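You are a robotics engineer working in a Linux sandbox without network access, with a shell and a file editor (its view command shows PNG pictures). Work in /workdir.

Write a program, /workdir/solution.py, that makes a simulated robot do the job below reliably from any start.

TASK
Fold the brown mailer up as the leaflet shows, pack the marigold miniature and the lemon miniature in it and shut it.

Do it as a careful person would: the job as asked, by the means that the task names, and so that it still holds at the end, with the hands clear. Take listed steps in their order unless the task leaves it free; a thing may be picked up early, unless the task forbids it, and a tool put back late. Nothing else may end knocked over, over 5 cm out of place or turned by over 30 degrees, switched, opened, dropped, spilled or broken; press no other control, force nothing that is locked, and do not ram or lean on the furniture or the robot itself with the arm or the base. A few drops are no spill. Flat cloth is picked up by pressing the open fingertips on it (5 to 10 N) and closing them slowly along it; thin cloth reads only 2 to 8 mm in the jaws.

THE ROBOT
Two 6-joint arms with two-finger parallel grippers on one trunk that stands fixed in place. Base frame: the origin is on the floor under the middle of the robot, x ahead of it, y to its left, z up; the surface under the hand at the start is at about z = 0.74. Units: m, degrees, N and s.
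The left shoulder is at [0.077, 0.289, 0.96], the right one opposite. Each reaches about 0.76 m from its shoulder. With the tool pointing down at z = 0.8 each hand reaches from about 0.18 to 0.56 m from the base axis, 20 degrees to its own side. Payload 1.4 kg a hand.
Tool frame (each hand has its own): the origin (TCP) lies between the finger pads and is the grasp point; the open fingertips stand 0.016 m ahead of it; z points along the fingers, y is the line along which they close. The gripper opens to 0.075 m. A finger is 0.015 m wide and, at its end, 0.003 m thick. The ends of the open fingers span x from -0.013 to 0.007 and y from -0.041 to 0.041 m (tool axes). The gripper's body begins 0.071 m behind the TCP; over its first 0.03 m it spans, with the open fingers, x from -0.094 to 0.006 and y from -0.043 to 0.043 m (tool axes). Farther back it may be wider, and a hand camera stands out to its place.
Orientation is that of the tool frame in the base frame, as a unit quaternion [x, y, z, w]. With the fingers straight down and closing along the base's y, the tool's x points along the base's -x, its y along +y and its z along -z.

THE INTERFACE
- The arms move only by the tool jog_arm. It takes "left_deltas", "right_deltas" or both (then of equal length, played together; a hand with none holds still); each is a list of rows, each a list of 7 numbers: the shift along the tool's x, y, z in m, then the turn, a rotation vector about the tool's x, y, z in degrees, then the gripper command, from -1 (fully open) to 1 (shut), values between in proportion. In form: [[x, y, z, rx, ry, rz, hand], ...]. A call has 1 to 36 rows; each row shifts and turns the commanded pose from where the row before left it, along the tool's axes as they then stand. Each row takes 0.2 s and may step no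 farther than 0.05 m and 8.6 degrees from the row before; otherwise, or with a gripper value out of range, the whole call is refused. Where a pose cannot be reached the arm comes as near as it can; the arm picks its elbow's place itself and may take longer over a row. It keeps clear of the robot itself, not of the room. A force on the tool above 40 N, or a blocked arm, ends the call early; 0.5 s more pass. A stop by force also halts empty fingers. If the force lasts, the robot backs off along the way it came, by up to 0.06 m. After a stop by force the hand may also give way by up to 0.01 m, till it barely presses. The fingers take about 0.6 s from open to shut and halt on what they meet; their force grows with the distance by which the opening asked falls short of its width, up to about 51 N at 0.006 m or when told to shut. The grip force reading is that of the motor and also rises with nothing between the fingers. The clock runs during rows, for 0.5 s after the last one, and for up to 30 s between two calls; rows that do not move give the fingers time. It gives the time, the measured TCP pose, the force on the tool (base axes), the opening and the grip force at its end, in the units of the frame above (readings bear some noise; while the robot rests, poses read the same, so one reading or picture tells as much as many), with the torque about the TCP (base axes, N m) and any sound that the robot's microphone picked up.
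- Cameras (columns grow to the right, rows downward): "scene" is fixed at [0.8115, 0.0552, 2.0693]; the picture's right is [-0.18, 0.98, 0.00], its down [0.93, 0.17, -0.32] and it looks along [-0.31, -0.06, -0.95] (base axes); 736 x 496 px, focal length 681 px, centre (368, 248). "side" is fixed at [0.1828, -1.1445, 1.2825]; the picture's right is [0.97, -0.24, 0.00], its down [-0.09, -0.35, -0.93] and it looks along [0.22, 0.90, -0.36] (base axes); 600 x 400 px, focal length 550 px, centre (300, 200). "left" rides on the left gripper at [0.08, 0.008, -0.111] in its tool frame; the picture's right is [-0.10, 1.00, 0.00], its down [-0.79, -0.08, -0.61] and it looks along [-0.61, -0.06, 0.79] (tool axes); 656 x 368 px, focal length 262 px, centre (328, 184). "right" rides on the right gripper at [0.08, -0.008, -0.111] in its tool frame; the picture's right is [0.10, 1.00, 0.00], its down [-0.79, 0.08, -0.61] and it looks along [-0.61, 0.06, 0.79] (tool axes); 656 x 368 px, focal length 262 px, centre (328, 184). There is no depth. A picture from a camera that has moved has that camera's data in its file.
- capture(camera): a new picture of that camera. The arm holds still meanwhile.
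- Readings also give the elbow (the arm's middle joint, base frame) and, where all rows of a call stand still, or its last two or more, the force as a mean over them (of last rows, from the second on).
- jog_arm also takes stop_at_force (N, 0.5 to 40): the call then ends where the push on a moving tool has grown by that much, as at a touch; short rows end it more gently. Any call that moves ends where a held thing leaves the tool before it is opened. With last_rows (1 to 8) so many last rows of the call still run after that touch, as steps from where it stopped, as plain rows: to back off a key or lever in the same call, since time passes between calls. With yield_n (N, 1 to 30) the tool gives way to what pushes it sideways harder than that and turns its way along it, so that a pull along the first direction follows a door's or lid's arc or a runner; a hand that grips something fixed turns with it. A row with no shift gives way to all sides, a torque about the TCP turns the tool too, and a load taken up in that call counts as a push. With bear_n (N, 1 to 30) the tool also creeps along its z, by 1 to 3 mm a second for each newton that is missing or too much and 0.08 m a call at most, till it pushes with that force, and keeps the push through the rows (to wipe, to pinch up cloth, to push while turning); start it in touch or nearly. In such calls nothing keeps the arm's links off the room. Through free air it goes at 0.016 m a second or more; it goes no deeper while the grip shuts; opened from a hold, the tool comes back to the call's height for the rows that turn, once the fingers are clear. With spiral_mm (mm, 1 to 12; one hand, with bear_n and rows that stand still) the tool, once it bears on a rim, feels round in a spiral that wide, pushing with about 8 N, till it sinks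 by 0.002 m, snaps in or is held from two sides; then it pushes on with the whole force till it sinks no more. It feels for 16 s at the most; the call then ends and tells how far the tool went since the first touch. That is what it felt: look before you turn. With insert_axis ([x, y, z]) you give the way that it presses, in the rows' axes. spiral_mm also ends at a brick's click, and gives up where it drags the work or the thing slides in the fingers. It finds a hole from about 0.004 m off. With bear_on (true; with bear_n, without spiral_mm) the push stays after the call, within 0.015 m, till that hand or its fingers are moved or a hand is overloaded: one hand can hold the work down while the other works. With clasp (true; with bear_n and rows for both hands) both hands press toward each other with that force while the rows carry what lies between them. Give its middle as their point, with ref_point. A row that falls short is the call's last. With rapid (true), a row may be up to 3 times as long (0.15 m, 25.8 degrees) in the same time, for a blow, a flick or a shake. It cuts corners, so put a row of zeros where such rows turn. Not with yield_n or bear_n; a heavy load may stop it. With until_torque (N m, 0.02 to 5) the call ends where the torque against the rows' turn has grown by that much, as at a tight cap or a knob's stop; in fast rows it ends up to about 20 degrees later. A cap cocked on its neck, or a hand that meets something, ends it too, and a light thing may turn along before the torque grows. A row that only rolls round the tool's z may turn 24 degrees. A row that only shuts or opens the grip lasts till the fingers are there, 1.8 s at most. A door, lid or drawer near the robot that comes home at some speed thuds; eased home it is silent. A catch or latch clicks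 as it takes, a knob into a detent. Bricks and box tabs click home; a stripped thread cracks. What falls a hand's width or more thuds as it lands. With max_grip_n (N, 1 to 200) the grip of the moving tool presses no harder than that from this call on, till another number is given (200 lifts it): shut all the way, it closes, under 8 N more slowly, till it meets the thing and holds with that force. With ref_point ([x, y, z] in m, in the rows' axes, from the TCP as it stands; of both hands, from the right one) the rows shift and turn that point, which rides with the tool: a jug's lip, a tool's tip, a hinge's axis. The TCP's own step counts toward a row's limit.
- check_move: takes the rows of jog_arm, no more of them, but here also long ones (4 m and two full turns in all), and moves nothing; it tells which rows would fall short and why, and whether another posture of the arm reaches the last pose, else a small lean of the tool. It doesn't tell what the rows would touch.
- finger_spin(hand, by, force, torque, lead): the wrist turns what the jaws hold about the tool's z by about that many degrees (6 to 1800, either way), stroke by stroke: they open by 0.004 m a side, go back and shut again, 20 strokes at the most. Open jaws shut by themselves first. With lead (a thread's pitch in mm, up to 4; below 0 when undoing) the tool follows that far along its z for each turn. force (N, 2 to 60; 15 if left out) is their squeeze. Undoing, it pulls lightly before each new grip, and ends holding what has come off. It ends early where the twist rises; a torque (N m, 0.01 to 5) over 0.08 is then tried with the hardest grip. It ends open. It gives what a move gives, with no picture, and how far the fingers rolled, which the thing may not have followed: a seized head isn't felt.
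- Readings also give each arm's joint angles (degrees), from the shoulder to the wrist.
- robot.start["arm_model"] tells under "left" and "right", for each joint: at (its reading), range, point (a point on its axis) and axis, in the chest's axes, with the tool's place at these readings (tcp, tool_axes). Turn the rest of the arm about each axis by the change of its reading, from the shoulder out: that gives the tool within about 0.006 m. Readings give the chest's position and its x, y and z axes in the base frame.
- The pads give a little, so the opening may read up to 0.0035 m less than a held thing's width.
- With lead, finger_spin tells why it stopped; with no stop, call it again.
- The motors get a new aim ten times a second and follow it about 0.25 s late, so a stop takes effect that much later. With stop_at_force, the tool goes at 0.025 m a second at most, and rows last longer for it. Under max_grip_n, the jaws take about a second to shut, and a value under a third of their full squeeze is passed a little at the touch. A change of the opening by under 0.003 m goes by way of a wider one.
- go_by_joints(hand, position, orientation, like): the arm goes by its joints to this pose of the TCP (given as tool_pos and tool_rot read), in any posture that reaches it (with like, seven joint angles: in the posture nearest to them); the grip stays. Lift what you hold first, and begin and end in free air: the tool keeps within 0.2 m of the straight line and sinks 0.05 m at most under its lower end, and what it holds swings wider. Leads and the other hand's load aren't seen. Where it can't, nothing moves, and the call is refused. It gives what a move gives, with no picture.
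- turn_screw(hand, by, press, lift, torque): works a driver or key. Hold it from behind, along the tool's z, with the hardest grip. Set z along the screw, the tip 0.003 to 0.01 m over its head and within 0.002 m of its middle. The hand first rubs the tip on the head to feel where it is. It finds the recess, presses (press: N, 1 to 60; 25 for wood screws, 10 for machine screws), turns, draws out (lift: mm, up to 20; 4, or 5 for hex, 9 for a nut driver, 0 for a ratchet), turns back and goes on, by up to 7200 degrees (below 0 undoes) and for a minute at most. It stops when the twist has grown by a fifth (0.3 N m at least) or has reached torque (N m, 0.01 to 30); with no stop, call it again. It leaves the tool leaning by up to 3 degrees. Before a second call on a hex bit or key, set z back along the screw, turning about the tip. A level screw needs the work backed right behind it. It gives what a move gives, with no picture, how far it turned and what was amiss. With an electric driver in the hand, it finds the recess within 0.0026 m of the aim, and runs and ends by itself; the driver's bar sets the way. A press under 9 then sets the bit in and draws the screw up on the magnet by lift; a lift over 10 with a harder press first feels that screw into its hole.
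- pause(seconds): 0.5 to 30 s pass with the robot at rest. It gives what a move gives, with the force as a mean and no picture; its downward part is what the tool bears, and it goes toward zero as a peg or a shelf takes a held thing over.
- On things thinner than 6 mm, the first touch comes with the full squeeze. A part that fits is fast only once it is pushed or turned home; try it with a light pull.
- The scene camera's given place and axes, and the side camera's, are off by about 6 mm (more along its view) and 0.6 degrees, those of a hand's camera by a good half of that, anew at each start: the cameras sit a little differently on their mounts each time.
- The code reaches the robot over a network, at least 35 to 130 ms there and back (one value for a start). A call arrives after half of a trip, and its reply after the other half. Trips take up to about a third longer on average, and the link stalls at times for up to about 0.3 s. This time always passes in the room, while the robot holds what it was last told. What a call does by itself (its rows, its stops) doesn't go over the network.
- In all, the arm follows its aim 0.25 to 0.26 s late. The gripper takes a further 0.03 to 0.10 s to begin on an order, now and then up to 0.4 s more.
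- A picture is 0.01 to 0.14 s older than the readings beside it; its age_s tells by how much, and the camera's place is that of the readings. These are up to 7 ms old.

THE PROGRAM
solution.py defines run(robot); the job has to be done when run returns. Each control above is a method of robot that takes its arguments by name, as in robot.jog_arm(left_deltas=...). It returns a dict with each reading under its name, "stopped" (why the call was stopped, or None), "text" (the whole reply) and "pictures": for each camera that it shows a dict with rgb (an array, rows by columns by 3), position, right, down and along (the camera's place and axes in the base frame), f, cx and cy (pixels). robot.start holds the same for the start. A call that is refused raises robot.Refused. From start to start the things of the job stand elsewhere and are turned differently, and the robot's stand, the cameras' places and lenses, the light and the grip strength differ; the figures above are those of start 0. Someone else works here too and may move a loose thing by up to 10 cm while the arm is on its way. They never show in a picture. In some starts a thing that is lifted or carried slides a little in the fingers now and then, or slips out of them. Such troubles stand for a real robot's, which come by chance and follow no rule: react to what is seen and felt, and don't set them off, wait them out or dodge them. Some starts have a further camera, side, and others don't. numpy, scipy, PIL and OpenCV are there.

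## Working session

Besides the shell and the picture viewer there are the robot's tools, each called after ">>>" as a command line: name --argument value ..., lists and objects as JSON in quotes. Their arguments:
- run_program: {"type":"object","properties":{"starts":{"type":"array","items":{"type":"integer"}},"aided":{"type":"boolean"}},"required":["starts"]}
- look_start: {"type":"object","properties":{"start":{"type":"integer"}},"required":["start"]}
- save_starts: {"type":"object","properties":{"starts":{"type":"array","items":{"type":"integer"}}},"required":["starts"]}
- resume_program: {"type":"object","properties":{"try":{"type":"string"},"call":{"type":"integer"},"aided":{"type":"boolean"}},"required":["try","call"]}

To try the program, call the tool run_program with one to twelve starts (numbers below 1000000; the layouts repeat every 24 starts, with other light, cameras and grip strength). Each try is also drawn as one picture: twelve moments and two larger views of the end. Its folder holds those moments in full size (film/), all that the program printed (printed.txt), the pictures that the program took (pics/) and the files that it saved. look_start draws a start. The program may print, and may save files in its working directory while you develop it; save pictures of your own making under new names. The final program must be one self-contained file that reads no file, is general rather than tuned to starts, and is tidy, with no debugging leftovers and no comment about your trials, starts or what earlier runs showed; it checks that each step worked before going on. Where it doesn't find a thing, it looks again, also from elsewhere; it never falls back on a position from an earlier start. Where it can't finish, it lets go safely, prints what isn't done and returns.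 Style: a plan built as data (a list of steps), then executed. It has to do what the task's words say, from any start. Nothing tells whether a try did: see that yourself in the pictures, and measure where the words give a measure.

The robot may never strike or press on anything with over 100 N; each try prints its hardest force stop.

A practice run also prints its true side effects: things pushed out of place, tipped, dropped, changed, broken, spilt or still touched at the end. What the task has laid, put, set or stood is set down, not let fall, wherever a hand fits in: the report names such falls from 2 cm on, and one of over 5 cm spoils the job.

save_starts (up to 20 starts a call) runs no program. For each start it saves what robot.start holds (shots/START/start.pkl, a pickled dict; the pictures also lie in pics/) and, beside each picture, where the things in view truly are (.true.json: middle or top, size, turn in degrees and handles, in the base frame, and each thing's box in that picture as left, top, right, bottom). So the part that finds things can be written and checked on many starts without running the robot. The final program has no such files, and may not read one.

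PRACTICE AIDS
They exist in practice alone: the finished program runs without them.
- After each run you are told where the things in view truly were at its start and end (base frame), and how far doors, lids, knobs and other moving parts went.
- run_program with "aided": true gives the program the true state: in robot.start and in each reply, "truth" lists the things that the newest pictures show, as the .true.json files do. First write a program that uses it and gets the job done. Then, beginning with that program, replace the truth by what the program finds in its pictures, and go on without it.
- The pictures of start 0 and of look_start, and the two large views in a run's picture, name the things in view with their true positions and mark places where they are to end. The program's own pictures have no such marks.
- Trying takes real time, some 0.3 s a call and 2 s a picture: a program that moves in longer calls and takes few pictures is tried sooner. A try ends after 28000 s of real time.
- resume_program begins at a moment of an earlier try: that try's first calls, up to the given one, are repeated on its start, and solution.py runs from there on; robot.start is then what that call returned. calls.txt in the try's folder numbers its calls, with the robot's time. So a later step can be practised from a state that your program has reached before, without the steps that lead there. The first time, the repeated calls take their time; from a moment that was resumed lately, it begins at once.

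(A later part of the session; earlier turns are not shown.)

```bash
cd /workdir; ls; cat solution.py; wc -l dev/*.py off/*.py; cat dev/mot.py
```

```text
avg.py
dev
fitarm.py
fitkp.py
geo.py
last.sh
mont.py
o.sh
off
pics
runs
shots
solution.py
start0
survey.py
top.py
v
z.py
import sys; sys.path.insert(0,'/workdir/dev')
from mot import *
@guard
def run(robot):
    b=Bot(robot,('038_start4',63)); b.snap('scene'); m=M(b); b.say('start')
    E1(m,R_); swap(m,R_); b.snap('scene'); E1(m,L_); b.snap('scene'); nudge(m,L_); nudgeF(m,L_); b.snap('scene'); b.say('ears')
    holdin(m,L_); m.lift(R_,*HS); b.snap('scene')
    W1(m,R_); need(m,ro=3); W2(m,R_); b.snap('scene'); W3(m,R_); b.snap('scene'); b.say('end')
  166 dev/lib.py
  337 dev/mot.py
  108 dev/mot_old.py
  146 dev/sim.py
   23 off/blk.py
   16 off/clr.py
   12 off/fg3.py
   24 off/fitgap.py
   27 off/fitgap2.py
    9 off/k1.py
    8 off/k2.py
   11 off/k3.py
   19 off/k4.py
   32 off/k5.py
   26 off/kin.py
   22 off/kp.py
   22 off/mc.py
   10 off/t.py
   14 off/t0.py
 1032 total
from lib import *
import lib
cs=lambda d:(np.cos(np.radians(d)),np.sin(np.radians(d)))
def att(lu,lv,head):
    t=np.hypot(lu,lv); R=frame([0,0,-1],[*cs(head),0])
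    return rot([-lv,lu,0],t)@R if t else R
OTHER={'left':'right','right':'left'}
def w(u,v,z,o=(0,0,-90),op=0,y=0,f=None): return (u,v,z,*o,op,y,f)
class M:
    "motions in the box frame; u and lean are given for the right hand and mirrored for the left"
    trim={h:np.zeros(3) for h in HANDS}
    def __init__(s,b,fake=None): s.b=b; s.fake=fake; s.cam=None; s.look(); s.last={}
    def look(s): s.c,s.B=s.b.box(); s.c[2]=0.74
    def W(s,h,u,v,z,lu=0,lv=0,head=-90,op=0,y=0,f=None):
        k=-SG[h]; R=s.B@att(k*lu,lv,head if k>0 else 180-head); tip=s.c+s.B@A([k*u,v,z])/1000; p=tip-R@A([0,k*y,16])/1000
        if f is not None: p,R=pushing(h,tip,p,R,s.B@(A(f)*[k,1,1]))
        return p+s.trim[h],R,1-2*op/75
    def mv(s,h,*w,step=0.02,ang=7,**kw): s.last[h]=w[-1]; return s.b.move(h,*[s.W(h,*x) for x in w],step=step,ang=ang,**kw)
    def mv2(s,l,r,step=0.02,**kw): s.last={'left':l[-1],'right':r[-1]}; return s.b.both([s.W('left',*x) for x in l],[s.W('right',*x) for x in r],step=step,**kw)
    def settle(s,*hs):
        for h in hs:
            tip=lambda p,R:p+R@[0,0,0.016]
            s.trim[h]=tip(*s.b.cmd[h])-tip(*s.b.pose(h))
    def tip(s,h):
        p,R=s.b.pose(h); return 1000*s.B.T@(p+R@[0,0,0.016]-s.c)*[-SG[h],1,1]
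    def hold(s,h,u,v,o,force,z=1.5):
        s.feel(h,u,v,o,z0=z); t=s.tip(h); s.mv(h,w(*t,o,f=(0,0,-force)),step=0.006)
    def lift(s,h,u,v,o,z=1.5):
        s.mv(h,w(u,v,z,o),w(u,v,z+20,o),step=0.008)
    def feel(s,h,u,v,o,force=4.5,z0=0):
        b=s.b; z=z0+3; s.mv(h,w(u,v,z0+12,o)); s.settle(h)
        for i in range(9):
            s.mv(h,w(u,v,z,o))
            if b.F(h)[2]>force: break
            z-=2
        return z
    def log(s,tag,*hs):
        b=s.b; a=b.ang(); c,B=b.box(); d=1000*s.B.T@(c-s.c)
        o=f"[{b.n} {b.r['time']:.0f}s] {tag}: "+' '.join(f'{k}={v:.0f}' for k,v in sorted(a.items()) if abs(v)>1.5)+' | box %.0f %.0f %.0f t%.0f'%(d[0],d[1],rv(s.B.T@B)[2],b.thing('brown mailer')['tilt'])
        for h in hs: o+=' %s%s F%s'%(h[0],s.tip(h).round().astype(int),(s.B.T@b.F(h)*[-SG[h],1,1]).round().astype(int))
        if not s.fake and s.cam: b.snap(s.cam); o+=' #'
        if s.fake: o+='  '+s.fake.report(); s.fake.shot(tag)
        lib.P(o)
def arc(v0,r,th,sg=-1): return v0+sg*r*cs(th)[0],r*cs(th)[1]
L_,R_=HANDS
def roles(m): return (L_,R_) if m.B[1,1]>0 else (R_,L_)
HB=(0,-32,(0,-48,180))
def C0(m,N=3,top=36):
    h,k=roles(m); O=(0,-10,0); R=207.5
    W={h:[w(0,276,80,O),w(0,276,30,O)],k:[w(0,-110,110,HB[2]),w(0,-45,45,HB[2])]}; m.mv2(W[L_],W[R_],step=0.04)
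    m.hold(k,*HB,14); m.log('hold base',k); m.look()
    z0=m.feel(h,0,276,O); P('z0',z0)
    def pt(t,l,dz=0,n=N): c,s=cs(t); return w(0,53.5+R*c+3,R*s+z0+dz,(R*s/12,l,0),f=(0,-n*c,-n*s))
    m.mv(h,w(0,264,z0,O),pt(0,-10),step=0.005); m.log('edge',h)
    m.mv(h,pt(3.5,-10),step=0.003); m.log('lift',h)
    m.mv(h,pt(10,-10,2),pt(20,-10,3),step=0.006); m.log('20',h)
    m.mv(h,pt(top,-10,3),step=0.008); m.log('top',h)
    m.mv(h,pt(top-12,-10,3,1),pt(top-18,-5,3,-6),w(0,300,70,(0,20,0)),step=0.012); m.log('off',h)
def scoop(m,h):
    O=(6,36,0); m.mv(h,w(0,285,45,O)); m.mv(h,w(0,282,16,O),step=0.008); m.settle(h); m.mv(h,w(0,272,5,O),w(0,240,5,O),step=0.008); m.log('scoop',h)
def F0(m,N=12,u=25):
    k,h=roles(m); O=(0,10,180); H=(-u,10,(0,25,0)); R=53.2
    W={h:[w(u,-150,90,O),w(u,-121,30,O)],k:[w(-u,50,110,H[2]),w(*H[:2],35,H[2])]}; m.mv2(W[L_],W[R_],step=0.04)
    m.hold(k,*H,24); m.log('hold base',k); m.look()
    z0=m.feel(h,u,-121,O); P('z0',z0)
    def pt(t,n): c,s=cs(t); return w(u,-53.5-R*c-3,R*s+z0,O,f=(0,n*c+2*s,-n*s+2*c*(t>0)))
    m.mv(h,w(u,-110,z0,O),pt(0,N),step=0.005); m.log('edge',h)
    m.mv(h,pt(14,N),step=0.003); m.log('lift',h)
    m.mv(h,pt(30,N),step=0.004); m.log('30',h)
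    m.mv(h,pt(45,N),step=0.004); m.log('45',h)
    m.mv(h,pt(65,N*0.8),step=0.004); m.log('65',h)
    m.mv(h,w(u,-85,50,O),w(u,-125,70,(0,-10,180))); m.lift(k,*H); m.mv(k,w(0,120,90,(0,10,0))); m.log('off',h); m.look()
def C1(m,N=4,top=56):
    h,k=roles(m); O=(0,-10,0); R=207.5
    m.mv(h,w(0,280,40,O)); z0=m.feel(h,0,276,O)
    m.mv(h,w(0,262,z0,O),w(0,262,z0,O,f=(0,-13,0)),step=0.006); m.log('seat',h); dv=m.tip(h)[1]+6-261
    def pt(t,dz=0,n=N): c,s=cs(t); return w(0,53.5+R*c+dv,R*s+z0+dz,(R*s/12,-10,0),f=(0,-n*c,-n*s))
    m.mv(h,pt(0)); m.log('eased',h)
    m.mv(h,pt(0.8),pt(1.6),pt(2.6),pt(4),pt(6,1),pt(10,2),pt(20,2),pt(32,0,N*0.9),pt(44,-4,N*0.8),pt(top,-8,N*0.7),step=0.012); m.log('top',h)
    m.mv(h,pt(top-15,-4,1),pt(top-25,0,-6),w(0,285,100,(5,10,0)),step=0.015); m.log('off',h); a=m.b.ang()
    return a['B']*207+a['L']*153>1500
def F1(m,wait=0.5,test=False):
    k,h=roles(m); u=20; H=(-15,25,(0,32,0)); o=lambda l:(0,-l,180)
    W={h:[w(u,-150,90,o(15)),w(u,-125,40,o(20))],k:[w(-15,70,110,H[2]),w(*H[:2],35,H[2])]}; m.mv2(W[L_],W[R_],step=0.04)
    m.hold(k,*H,18); m.log('hold base',k); m.look()
    m.mv(h,w(u,-122,16,o(25)),step=0.008); m.settle(h)
    def pt(t,r,l,f=0): c,s=cs(t); return w(u,-53.5-r*c-3*s,r*s+3*max(0,-c),o(l),f=(0,f*s,f*c))
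    m.mv(h,w(u,-112,10,o(25)),w(u,-100,11,o(25)),pt(35,40,28,3),pt(60,38,30,4),pt(90,38,30,5),step=0.008); m.log('90',h)
    m.mv(h,pt(115,38,25,5),pt(140,38,18,5),step=0.008); m.log('140',h)
    m.mv(h,pt(160,38,12,5),step=0.006); m.log('160',h)
    m.mv(h,pt(178,38,8,10),step=0.004); m.log('178',h)
    m.b.take(m.b.robot.pause(seconds=wait)); m.log('waited',h)
    m.mv(h,pt(160,40,12),pt(130,42,20),pt(100,42,28),pt(60,50,28),pt(60,90,20)); m.log('up',h)
    if test:
        m.b.take(m.b.robot.pause(seconds=10)); m.log('later',h)
        m.mv(h,w(u,-30,80,o(0)),w(u,-35,35,o(0)),w(u,-72,35,o(0)),step=0.01); m.log('pushed out',h)
        m.mv(h,w(u,-40,36,o(0))); m.log('released',h)
        m.mv(h,w(u,-72,35,o(0)),w(u,-88,22,o(0)),step=0.01); m.log('pushed out',h)
        m.mv(h,w(u,-72,35,o(0)),w(u,-40,36,o(0))); m.log('released',h)
        m.mv(h,w(u,-72,35,o(0)),w(u,-88,22,o(0)),w(u,-94,5,o(0)),step=0.008); m.log('pushed out',h)
        m.mv(h,w(u,-88,22,o(0)),w(u,-72,35,o(0)),w(u,-40,36,o(0))); m.log('released',h)
def T0(m,N=16,u=0):
    h,k=roles(m); O=(0,-10,0); H=(0,150,(0,-40,180)); R=48.9
    W={h:[w(u,290,90,O),w(u,276,30,O)],k:[w(0,30,110,H[2]),w(*H[:2],35,H[2])]}; m.mv2(W[L_],W[R_],step=0.04)
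    m.hold(k,*H,24); m.log('hold lid',k); m.look()
    z0=m.feel(h,u,276,O); P('z0',z0)
    def pt(t,n): c,s=cs(t); return w(u,212.1+R*c+3,R*s+z0,O,f=(0,-n*c-2*s,-n*s+2*c*(t>0)))
    m.mv(h,w(u,264,z0,O),pt(0,N),step=0.005); m.log('edge',h)
    m.mv(h,pt(14,N),step=0.003); m.log('lift',h)
    m.mv(h,pt(30,N),step=0.004); m.log('30',h)
    m.mv(h,pt(45,N),step=0.004); m.log('45',h)
    m.mv(h,pt(60,N*0.9),pt(72,N*0.8),step=0.004); m.log('72',h)
    m.mv(h,w(u,235,52,O),w(u,285,70,(0,10,0))); m.lift(k,*H); m.mv(k,w(0,60,70,HB[2]),w(0,-20,50,HB[2])); m.log('off',h)
    m.hold(k,*HB,14); m.log('hold base',k); m.look()
def C2(m):
    h,k=roles(m); H=HB; scoop(m,h)
    def pt(t,r,l,f=0): c,s=cs(t); return w(0,*arc(53.5,r,t,1),(r*s/12,l,0),f=(0,-f*s,f*c))
    m.mv(h,pt(15,186,38),pt(32,182,38),pt(50,178,38),pt(65,178,36),pt(80,180,30),pt(95,182,25),step=0.015); m.log('95',h)
    m.mv(h,pt(110,184,20,1),pt(125,186,15,1),step=0.015); m.log('125',h)
    m.mv(h,pt(105,170,30),pt(85,140,42),pt(78,92,48)); m.log('regrip',h)
    m.mv(h,pt(100,92,40),pt(120,94,30,1),pt(138,96,20,2),step=0.015); m.log('138',h)
    m.mv(k,w(*H[:2],3,H[2]),w(0,-40,14,H[2]),w(0,-170,120,H[2])); m.log('holder out',h)
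    m.mv(h,pt(155,97,16,2),step=0.012); m.log('155',h)
    m.mv(h,pt(170,98,14,3),step=0.005); m.log('170',h); m.b.take(m.b.robot.pause(seconds=WAIT[0])); m.log('waited',h)
    m.mv(h,pt(155,100,16),pt(135,110,20),pt(110,130,30),pt(85,160,36),pt(62,185,36),pt(58,230,30)); m.log('up'); m.look()
HS=(176,0,(34,-4,-45))
def A3(m,U=70,lu=56,lv=-14,hd=-95,v0=160):
    far=np.clip((m.c[0]-0.41)/0.08,0,1); lv-=14*far
    H=(55,-15,(42,-10,10)); O=(lu,lv,hd)
    m.mv2([w(90,30,150,H[2]),w(*H[:2],70,H[2])],[w(150,-60,150,(20,0,-45)),w(185,120,100,O),w(165,v0,30,O)],step=0.04); m.settle(R_)
    m.hold(L_,*H,16); m.log('hold base',L_); m.look()
    def pt(t,r,u,*o): return w(u,*arc(53.5,r,t,1),o)
    r=v0-53.5
    m.mv(R_,w(150,v0,12,O),w(U+15,v0,12,O)); m.log('under',R_)
    m.mv(R_,pt(15,r,U,*O),pt(30,r,U-5,*O)); m.log('30',R_)
    m.mv(R_,pt(45,r,U-10,lu,lv+4,hd),pt(65,r,U-15,lu-2,lv+10,hd),pt(90,100,55,50,lv+16,-90)); m.log('90',R_)
    m.mv(R_,pt(65,r,55,lu-2,lv+10,hd),pt(35,r,50,lu,lv+4,hd)); m.log('wait',R_)
    m.lift(L_,*H); m.mv(L_,w(100,-10,40,H[2]),w(*HS[:2],30,HS[2]))
    m.hold(L_,*HS,18); m.log('hold flap',L_); m.look()
    m.mv(R_,pt(60,r,45,lu-2,lv+10,hd),pt(85,100,40,50,lv+16,-90),pt(105,95,35,42,8,-88)); m.log('105',R_)
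    m.mv(R_,pt(122,88,30,32,8,-85),pt(140,82,30,24,8,-85)); m.log('140',R_)
    m.mv(R_,pt(150,78,30,18,5,-85),pt(165,76,30,15,0,-85),step=0.01); m.log('165',R_)
    m.mv(R_,pt(145,80,40,25,8,-85),pt(120,90,50,35,5,-85),pt(95,100,70,42,0,-85),pt(68,105,100,45,-5,-85),pt(68,105,190,45,-5,-85)); m.log('up'); m.look()
def A4(m,deep=9):
    u=15; O=(5,-10,0)
    m.mv(R_,w(190,0,120,(30,0,-45)),w(120,-110,90,(10,-5,-10)),w(u,-120,60,O),w(u,-120,25,O),step=0.04); m.settle(R_)
    m.mv(R_,w(u,-105,12,O),w(u,-74,24,O,f=(0,2,0)),w(u,-50,34,O,f=(0,4,0)),step=0.012); m.log('F90',R_)
    m.mv(R_,w(u,-30,33,O,f=(0,3,-2)),w(u,-19,23,O,f=(0,2,-4)),step=0.01); m.log('F145',R_)
    m.mv(R_,w(u,-15,deep,O,f=(0,1,-6)),step=0.005); m.log('F168',R_)
    m.mv(R_,w(u,-20,28,O),w(u,-45,42,O),w(u,-80,45,O),w(u,-85,80,O)); m.log('up')

def upright(h,p,head=-90,want=8):
    "least-leaning attitude that reaches p"
    for lean in range(0,50,4):
        d=unit([0.06-p[0],SG[h]*0.3-p[1]]); R=rot([-d[1],d[0],0],lean)@frame([0,0,-1],[-1,0,0])
        if ik(h,p-R@[0,0,0.016],R)[1]>=want: return R
    return R
def tipw(h,p,R=None,g=1):
    p=A(p,float); R=upright(h,p) if R is None else R
    return p-R@[0,0,0.016],R,g
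def S0(m,x0=0.41,y0=0.0,yaw0=-90,bear=5,its=5):
    b=m.b
    for it in range(its):
        m.look(); yaw=np.degrees(np.arctan2(m.B[1,0],m.B[0,0])); dy=(yaw0-yaw+180)%360-180; dc=A([x0,y0,0.74])-m.c
        P('S0',it,dc.round(4),round(dy,1))
        if np.linalg.norm(dc)<0.012 and abs(dy)<4: break
        turn=np.clip(dy*1.2+4*np.sign(dy)*(abs(dy)>2),-70,70); a0=-turn/2
        def pts(t,z): return {h:m.c+dc*t+Rz(a0+turn*t)@[0,SG[h]*0.085,0]+[0,0,z] for h in HANDS}
        Rs={h:[upright(h,pts(t,0)[h]) for t in(0,1)] for h in HANDS}
        def way(t,z,off={'left':0,'right':0}): return {h:tipw(h,pts(t,z)[h]+off[h],interp(m.c,Rs[h][0],m.c,Rs[h][1],t)[1]) for h in HANDS}
        def go(*ws,**kw): b.both([w['left'] for w in ws],[w['right'] for w in ws],**kw)
        go(way(0,0.06),way(0,0.015),step=0.04); z=0.002
        go(way(0,z)); go(*[way(0,z)]*6,bear_n=bear)
        p0={h:b.pose(h)[0]-b.cmd[h][0] for h in HANDS}
        n=int(max(np.linalg.norm(pts(1,0)[h]-pts(0,0)[h]) for h in HANDS)/0.003)+1
        go(*[way(t,z) for t in np.arange(1,n+1)/n],bear_n=bear); m.log('dragged',*HANDS)
        off={h:np.zeros(3) for h in HANDS}; d={h:unit(pts(1,0)[h]-pts(0.95,0)[h]) for h in HANDS}
        for k in range(3):
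            miss={h:(way(1,z)[h][0]+p0[h]+0.008*d[h]-b.pose(h)[0])*[1,1,0] for h in HANDS}
            if max(np.linalg.norm(x) for x in miss.values())<0.004: break
            o2={h:off[h]+miss[h] for h in HANDS}
            go(*[way(1,z,{h:off[h]+miss[h]*t for h in HANDS}) for t in np.arange(1,9)/8],bear_n=bear); off=o2; m.log('caught up',*HANDS)
        go(way(1,z,{h:(b.pose(h)[0]-way(1,z)[h][0]-0.008*d[h])*[1,1,0] for h in HANDS}),step=0.01); m.log('relaxed',*HANDS)
        b.both(*[[(b.cmd[h][0]+[0,0,0.05],)] for h in HANDS],step=0.01); m.log('up',*HANDS)
        for h in HANDS: resync(b,h,*way(1,0.06)[h][:2])
def park(m):
    m.b.both([([0.3,0.4,0.95],D,1)],[([0.3,-0.4,0.95],D,1)],step=0.045,ang=8)
WAIT=[0.5]
def creep(m,ang=122,waits=(0.5,4,15,30,90)):
    k,h=roles(m); u=20; H=(-15,25,(0,32,0)); o=lambda l:(0,-l,180)
    W={h:[w(u,-150,90,o(15)),w(u,-125,40,o(20))],k:[w(-15,70,110,H[2]),w(*H[:2],35,H[2])]}; m.mv2(W[L_],W[R_],step=0.04)
    m.hold(k,*H,18); m.log('hold base',k); m.look()
    m.mv(h,w(u,-122,16,o(25)),step=0.008); m.settle(h)
    def pt(t,r,l,f=0): c,s=cs(t); return w(u,-53.5-r*c-3*s,r*s+3*max(0,-c),o(l),f=(0,f*s,f*c))
    m.mv(h,w(u,-112,10,o(25)),w(u,-100,11,o(25)),pt(35,40,28,3),pt(60,38,30,4),pt(90,38,30,5),step=0.008); m.log('90',h)
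    for t in waits:
        m.mv(h,pt(90,38,30,5),pt(ang,38,24,5),step=0.008); m.log('in',h)
        while t>0: m.b.take(m.b.robot.pause(seconds=min(t,30))); t-=30; m.log('waited',h)
        m.mv(h,pt(90,40,28),pt(45,42,28)); m.log('up',h)

def wait(m,t): m.b.take(m.b.robot.pause(seconds=t))
HW=(0,92,(0,48,0))
def B1(m,N=8,top=44,u=-25):
    "lift base and front wall together by the front edge"
    k,h=roles(m); O=(0,10,180); R=160.2
    W={h:[w(u,-150,90,O),w(u,-121,30,O)],k:[w(0,150,110,HW[2]),w(*HW[:2],35,HW[2])]}; m.mv2(W[L_],W[R_],step=0.04)
    m.hold(k,*HW,16); m.log('hold wall',k); m.look()
    z0=m.feel(h,u,-121,O); P('z0',z0)
    def pt(t,n,l=10): c,s=cs(t); return w(u,53.5-R*c-3,R*s+z0,(0,l,180),f=(0,n*c+1.5*s,-n*s+1.5*c*(t>0)))
    m.mv(h,w(u,-110,z0,O),pt(0,N),step=0.005); m.log('edge',h)
    m.mv(h,pt(1,N),pt(2,N),pt(3.5,N),pt(6,N),pt(15,N),pt(27,N,6),pt(top,N*0.8,0),step=0.007); m.log('top',h); wait(m,3)
    m.mv(h,pt(top-8,3,0),w(u,-125,100,(0,-5,180)),w(u,-140,70,(0,-15,180)),step=0.012); m.log('off',h)
def B2(m,top=122,u=-10):
    k,h=roles(m)
    def pt(t,r,l,f=0): c,s=cs(t); return w(u,53.5-r*c-3*s,r*s-3*c,(0,-l,180),f=(0,f*s,f*c))
    m.mv(h,w(u,-130,22,(0,-38,180)),w(u,-115,18,(0,-40,180))); m.settle(h)
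    m.mv(h,w(u,-84,16,(0,-40,180)),pt(20,133,40,1),pt(40,130,40,1),pt(55,128,40,2),step=0.012); m.log('55',h)
    m.mv(h,pt(70,128,40,2),pt(85,128,40,2),pt(100,128,38,2),step=0.015); m.log('100',h)
    m.mv(h,pt(top-10,128,35,2),pt(top,128,32,2),step=0.012); m.log('top',h,k); wait(m,5)
    m.mv(h,pt(top-20,128,36),pt(top-40,128,40),pt(top-60,128,42),pt(top-70,120,46),step=0.02); m.log('off',h)

HL=(0,196,(0,40,0))
def B3(m,top=152,u=-10):
    k,h=roles(m); r=68
    def pt(t,r,l,f=0): c,s=cs(t); return w(u,53.5-r*c-3*s,r*s-3*c,(0,-l,180),f=(0,f*s,f*c))
    m.lift(k,*HW); m.mv(k,w(*HL[:2],22,HL[2])); m.hold(k,*HL,14); m.log('hold lid',k)
    m.mv(h,pt(50,r+10,50),pt(70,r,48,1),pt(90,r,44,2),pt(110,r,38,3),step=0.01); m.log('110',h)
    m.mv(h,pt(125,r,32,3),pt(140,r,26,4),step=0.008); m.log('140',h)
    m.mv(h,pt(top,r,22,6),step=0.004); m.log('top',h); wait(m,5)
    m.mv(h,pt(135,r,26),pt(120,r,32),pt(100,r,42),pt(75,r,48),pt(60,r+40,42),step=0.015); m.log('off',h)
def B4(m,u=24,x0=0.41):
    h,k=roles(m)
    def pt(t,d,l,op=0,n=0,dz=0):
        "F hinge line at base angle t, fingertip d up the wall, which leans l toward the lid"
        c,s=cs(t); return w(u,53.5-107*c+d*cs(l)[1],107*s+d*cs(l)[0]+dz,(0,l,0),op,f=(0,n*c,-n*s))
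    def on(r,l,op): c,s=cs(t0); return w(u,53.5-r*c,r*s,(0,l,0),op)
    m.lift(h,*HL); m.mv2(*[{h:[w(u,200,120,(0,30,0),0),w(u,130,195,(0,26,0),75)],k:[w(0,-100,130,(0,-30,180)),w(0,-220,150,(0,-10,180))]}[x] for x in HANDS],step=0.03)
    t0=m.b.thing('brown mailer')['tilt']
    m.mv(h,on(190,24,75)); m.settle(h); m.mv(h,on(160,20,75),on(128,14,75),step=0.012); m.log('around',h)
    m.mv(h,*[on(128,14,0)]*4); m.log('pinched',h)
    m.settle(h); d=m.tip(h)[2]-106
    m.mv(h,pt(85,d,12,n=4),pt(70,d,8,n=4),pt(55,d,6,n=3),step=0.01); m.log('55',h)
    m.mv(h,pt(40,d,4,n=2),pt(25,d,3),pt(10,d,3),pt(0,d,3,dz=3),step=0.012); m.log('down',h)
    turn(m,h,pt(0,d,3,dz=3),x0,0,-90)
    m.mv(h,pt(0,d,3,dz=1),*[pt(0,d,3,75,dz=1)]*3,w(u,-65,75,(0,0,0),75)); m.log('released',h); m.look()
def turn(m,h,wp,x,y,yaw):
    c0,B0=m.c,m.B; d=(yaw-rv(B0)[2]+180)%360-180; ws=[]
    for t in np.linspace(0,1,10)[1:]:
        m.c=c0+(A([x,y,0.74])-c0)*t; m.B=Rz(d*t)@B0; ws.append(m.W(h,*wp))
    m.b.move(h,*ws,step=0.012,ang=5); m.log('turned',h)
def need(m,**k):
    a=m.b.ang()
    if any(a.get(n,v)<v for n,v in k.items()): P('NOT MET',k); raise Halt
def B5(m,top=158):
    "overfold the back wall: left hand on the left flap, right hand behind the lid"
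    def pt(t,r,u,*o,f=0): c,s=cs(t); return w(u,53.5+r*c+3*s,r*s-3*c,o,f=(0,-f*s,f*c))
    m.mv2([w(230,-20,120,HS[2]),w(*HS[:2],35,HS[2])],[w(260,40,150,(30,0,-80)),w(215,125,70,(54,-6,-92))],step=0.04); m.settle(R_)
    m.hold(L_,*HS,18); m.log('hold flap',L_); m.look()
    m.mv(R_,pt(42,98,150,54,-6,-92),pt(42,98,62,54,-6,-92),step=0.015); m.log('behind',R_)
    m.mv(R_,pt(60,96,55,54,-2,-92,f=1),pt(85,92,45,50,6,-90,f=1),pt(105,88,35,42,10,-88,f=2),step=0.012); m.log('105',R_)
    m.mv(R_,pt(122,84,30,32,10,-85,f=2),pt(140,80,30,24,8,-85,f=3),step=0.012); m.log('140',R_)
    m.mv(R_,pt(top,78,30,18,5,-85,f=4),step=0.006); m.log('top',R_); wait(m,5)
    m.mv(R_,pt(140,80,30,24,8,-85),pt(120,86,40,35,8,-85),pt(95,92,60,46,4,-88),pt(65,98,75,52,-4,-90),pt(60,100,200,52,-4,-90),step=0.012); m.log('off'); m.look()

def F2(m,top=152):
    u=20; o=lambda l:(8,-l,0)
    def pt(t,r,l,f=0): c,s=cs(t); return w(u,-53.5-r*c-3*s,r*s+3*max(0,-c),o(l),f=(0,f*s,f*c))
    m.mv(R_,w(220,0,130,(35,-5,-60)),w(120,-100,100,(15,-10,-15)),w(u,-115,60,o(12)),w(u,-112,24,o(14)),step=0.04); m.settle(R_)
    m.mv(R_,w(u,-92,22,o(14)),pt(60,38,14,3),pt(90,38,14,5),pt(115,38,14,5),pt(135,38,12,6),step=0.008); m.log('135',R_)
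    m.mv(R_,pt(top,38,10,10),step=0.004); m.log('top',R_); wait(m,5)
    m.mv(R_,pt(135,38,12),pt(110,38,14),pt(85,40,14),pt(65,44,14),pt(65,85,10),step=0.012); m.log('off',R_); m.look()
EARS={'b':((-20,46,0,260),(20,47,-12,258),(50,44,-28,255),(70,36,-41,255),(90,26,-46,260),(125,10,-49,268),(152,5,-50,270)),
 'f':((-20,48,-8,-20),(20,48,-8,-18),(50,49,-8,-10),(70,50,-8,-5),(90,50,-6,0),(125,48,0,5),(152,44,6,5))}
EAR={1:'b',-1:'f'}; ER=[30,34]
def ear(m,h,sv):
    "sv=1: back ear, -1: front ear"
    def pt(a,lu,lv,hd,f=0,dz=0,out=0):
        c,s=cs(a); n=A([s,sv*c,0]); d=0.75-(A([[x,y,0] for x in(-7,6) for y in(-3,3)])@att(lu,lv,hd).T@n).min(); r=np.interp(a,(55,152),ER)+out
        return w(*(A([88.3,sv*53.5,14+dz])+r*A([c,-sv*s,0])+d*n),(lu,lv,hd),f=-f*n)
    E=EARS[EAR[sv]]; arc=[pt(*e,2*(e[0]>0)) for e in E]
    if sv>0: m.mv(h,w(195,50,70,E[0][1:]),w(175,84,50,E[0][1:]),w(160,86,18,E[0][1:]),step=0.025); m.settle(h); m.mv(h,w(122,84,14,E[0][1:]),step=0.012)
    else: m.mv(h,w(175,-10,50,(45,-20,-60)),w(172,-50,35,E[0][1:]),w(165,-84,18,E[0][1:]),step=0.025); m.settle(h); m.mv(h,w(122,-82,14,E[0][1:]),step=0.012)
    m.mv(h,*arc[:3],step=0.007); m.log('50',h)
    m.mv(h,*arc[3:5],step=0.007,ang=4); m.log('90',h)
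    m.mv(h,*arc[5:],step=0.005); m.log('top',h); wait(m,4)
    m.mv(h,pt(*E[5]),pt(*E[4]),pt(*E[3]),step=0.008); m.mv(h,w(150,10 if sv>0 else -25,40,E[3][1:])); m.log('off',h)
def E1(m,h=R_):
    m.mv(h,w(170,-50,100,(25,-8,-60)),w(195,-10,80,(38,-4,-90)),step=0.04)
    ear(m,h,1); ear(m,h,-1)
def swap(m,h):
    "h takes over holding the flap on its side"
    k=OTHER[h]; m.mv(h,w(190,-10,70,(32,-4,-100)),w(*HS[:2],35,HS[2]),step=0.03); m.hold(h,*HS,18); m.lift(k,*HS); m.mv(k,w(190,-10,90,HS[2])); m.log('swapped',h); m.look()
def refold(m):
    u=20; o=lambda l:(8,-l,0)
    def pt(t,r,l,sg=1): c,s=cs(t); return w(u,-53.5-r*c-3*s*sg,r*s+3*max(0,-c),o(l))
    m.mv(R_,w(u,-30,80,o(0)),w(u,-35,36,o(0))); m.settle(R_)
    for t in(78,66,50):
        m.mv(R_,pt(90,36,0,-1),pt(t,36,0,-1),step=0.005); m.log('out',R_); m.mv(R_,w(u,-38,36,o(0)),step=0.008); m.log('released',R_)
    m.mv(R_,w(u,-38,80,o(0)),w(u,-105,80,o(10)),w(u,-105,30,o(14)))
    for t in(80,98,112):
        m.mv(R_,pt(55,38,14),pt(t,38,14),step=0.006); m.log('in',R_); wait(m,4); m.mv(R_,pt(45,38,14),step=0.008); m.log('released',R_)

HI=(42,-9,(12,-28,-90))
def holdin(m,h):
    m.mv(h,w(170,-50,90,HI[2]),w(HI[0],-47,75,HI[2]),w(HI[0],-20,22,HI[2]),step=0.025); m.hold(h,*HI,18); m.log('hold inside',h); m.look()
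def nudge(m,h):
    O=(48,-6,-88)
    m.mv(h,w(200,20,90,(40,-4,-88)),w(185,112,95,O),w(104,112,95,O),step=0.025); m.settle(h); m.mv(h,w(104,42,100,O),step=0.01); m.log('nudge',h); m.mv(h,w(104,75,100,O),w(190,75,95,O)); m.log('nudged',h)
def nudgeF(m,h):
    O=(8,-14,0)
    m.mv(h,w(200,-20,110,(30,-5,-60)),w(120,-100,100,(15,-10,-15)),w(40,-100,70,O),w(40,-88,40,O),step=0.04); m.settle(h); m.mv(h,w(40,-52,40,O),step=0.008); m.log('nudgeF',h); m.mv(h,w(40,-80,42,O),w(60,-100,90,O),w(170,-70,100,(20,-10,-45))); m.log('nudged',h)
def W1(m,h,N=8,v=0):
    "lift the side flap by its edge"
    R=111.7; O=(-10,0,-90)
    m.mv(h,w(230,v,80,(10,0,-90)),w(217,v,30,O),step=0.03); z0=m.feel(h,217,v,O); P('z0',z0)
    def pt(t,n,l=-10): c,s=cs(t); return w(90.8+R*c+3,v,R*s+z0,(l,0,-90),f=(-n*c-1.5*s,0,-n*s+1.5*c*(t>0)))
    m.mv(h,w(206,v,z0,O),pt(0,N),step=0.005); m.log('edge',h)
    m.mv(h,pt(1.5,N),pt(3,N),pt(5,N*0.9),pt(9,N*0.8),pt(20,N*0.7),pt(35,N*0.6,-5),pt(47,N*0.5,0),step=0.006); m.log('top',h); wait(m,3)
    m.mv(h,pt(42,2,0),w(215,v,80,(10,0,-90)),w(230,v,50,(25,0,-90)),step=0.012); m.log('off',h)
def W2(m,h,v=-8):
    "raise the outer wall"
    def pt(t,r,l,lv,f=0): c,s=cs(t); return w(90.8+r*c+3*s,v,r*s-3*c,(l,lv,-90),f=(-f*s,0,f*c))
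    m.mv(h,w(220,v,18,(40,0,-90))); m.settle(h)
    m.mv(h,w(176,v,13,(40,0,-90)),pt(25,78,40,0,1),pt(45,75,40,-5,1),pt(70,74,40,-12,2),pt(92,74,38,-18,3),step=0.01); m.log('upright',h); wait(m,3)
    m.mv(h,pt(65,76,42,-12),w(165,v,50,(48,-8,-90)),step=0.015); m.log('off',h)
def W3(m,h,v=-10,op=44):
    "roll the inner wall over the ears and squeeze it home"
    def at(u,z,l,lv=-26,op=op,f=0): return w(u,v,z,(l,lv,-90),op,y=-op/2,f=(-f,0,0))
    m.mv(h,at(175,36,50,-8)); m.settle(h)
    m.mv(h,at(128,33,50,-12),at(108,36,44,-20,f=2),at(94,38,34,f=3),step=0.008); m.log('in',h)
    m.mv(h,at(93,38,18,f=3),at(93,34,4,f=2),step=0.006,ang=3); m.log('over',h)
    m.mv(h,at(93,28,0,op=30),at(93,24,0,op=16),step=0.003); m.log('16',h)
    for i in range(2):
        m.mv(h,*[w(88,v,22,(0,-26,-90),0)]*4); m.log('shut %s'%m.b.r[h+'_opening'],h)
    O=(0,-26,-90); m.mv(h,*[w(88,v,22,O,30)]*3); m.log('open',h)
    m.mv(h,w(88,v-30,85,O,30),w(170,v-30,110,(20,-15,-90),30)); m.log('off',h)
def holdflap(m,h): m.mv(h,w(200,-20,100,HS[2]),w(*HS[:2],35,HS[2]),step=0.04); m.hold(h,*HS,18); m.log('hold flap',h); m.look()
```

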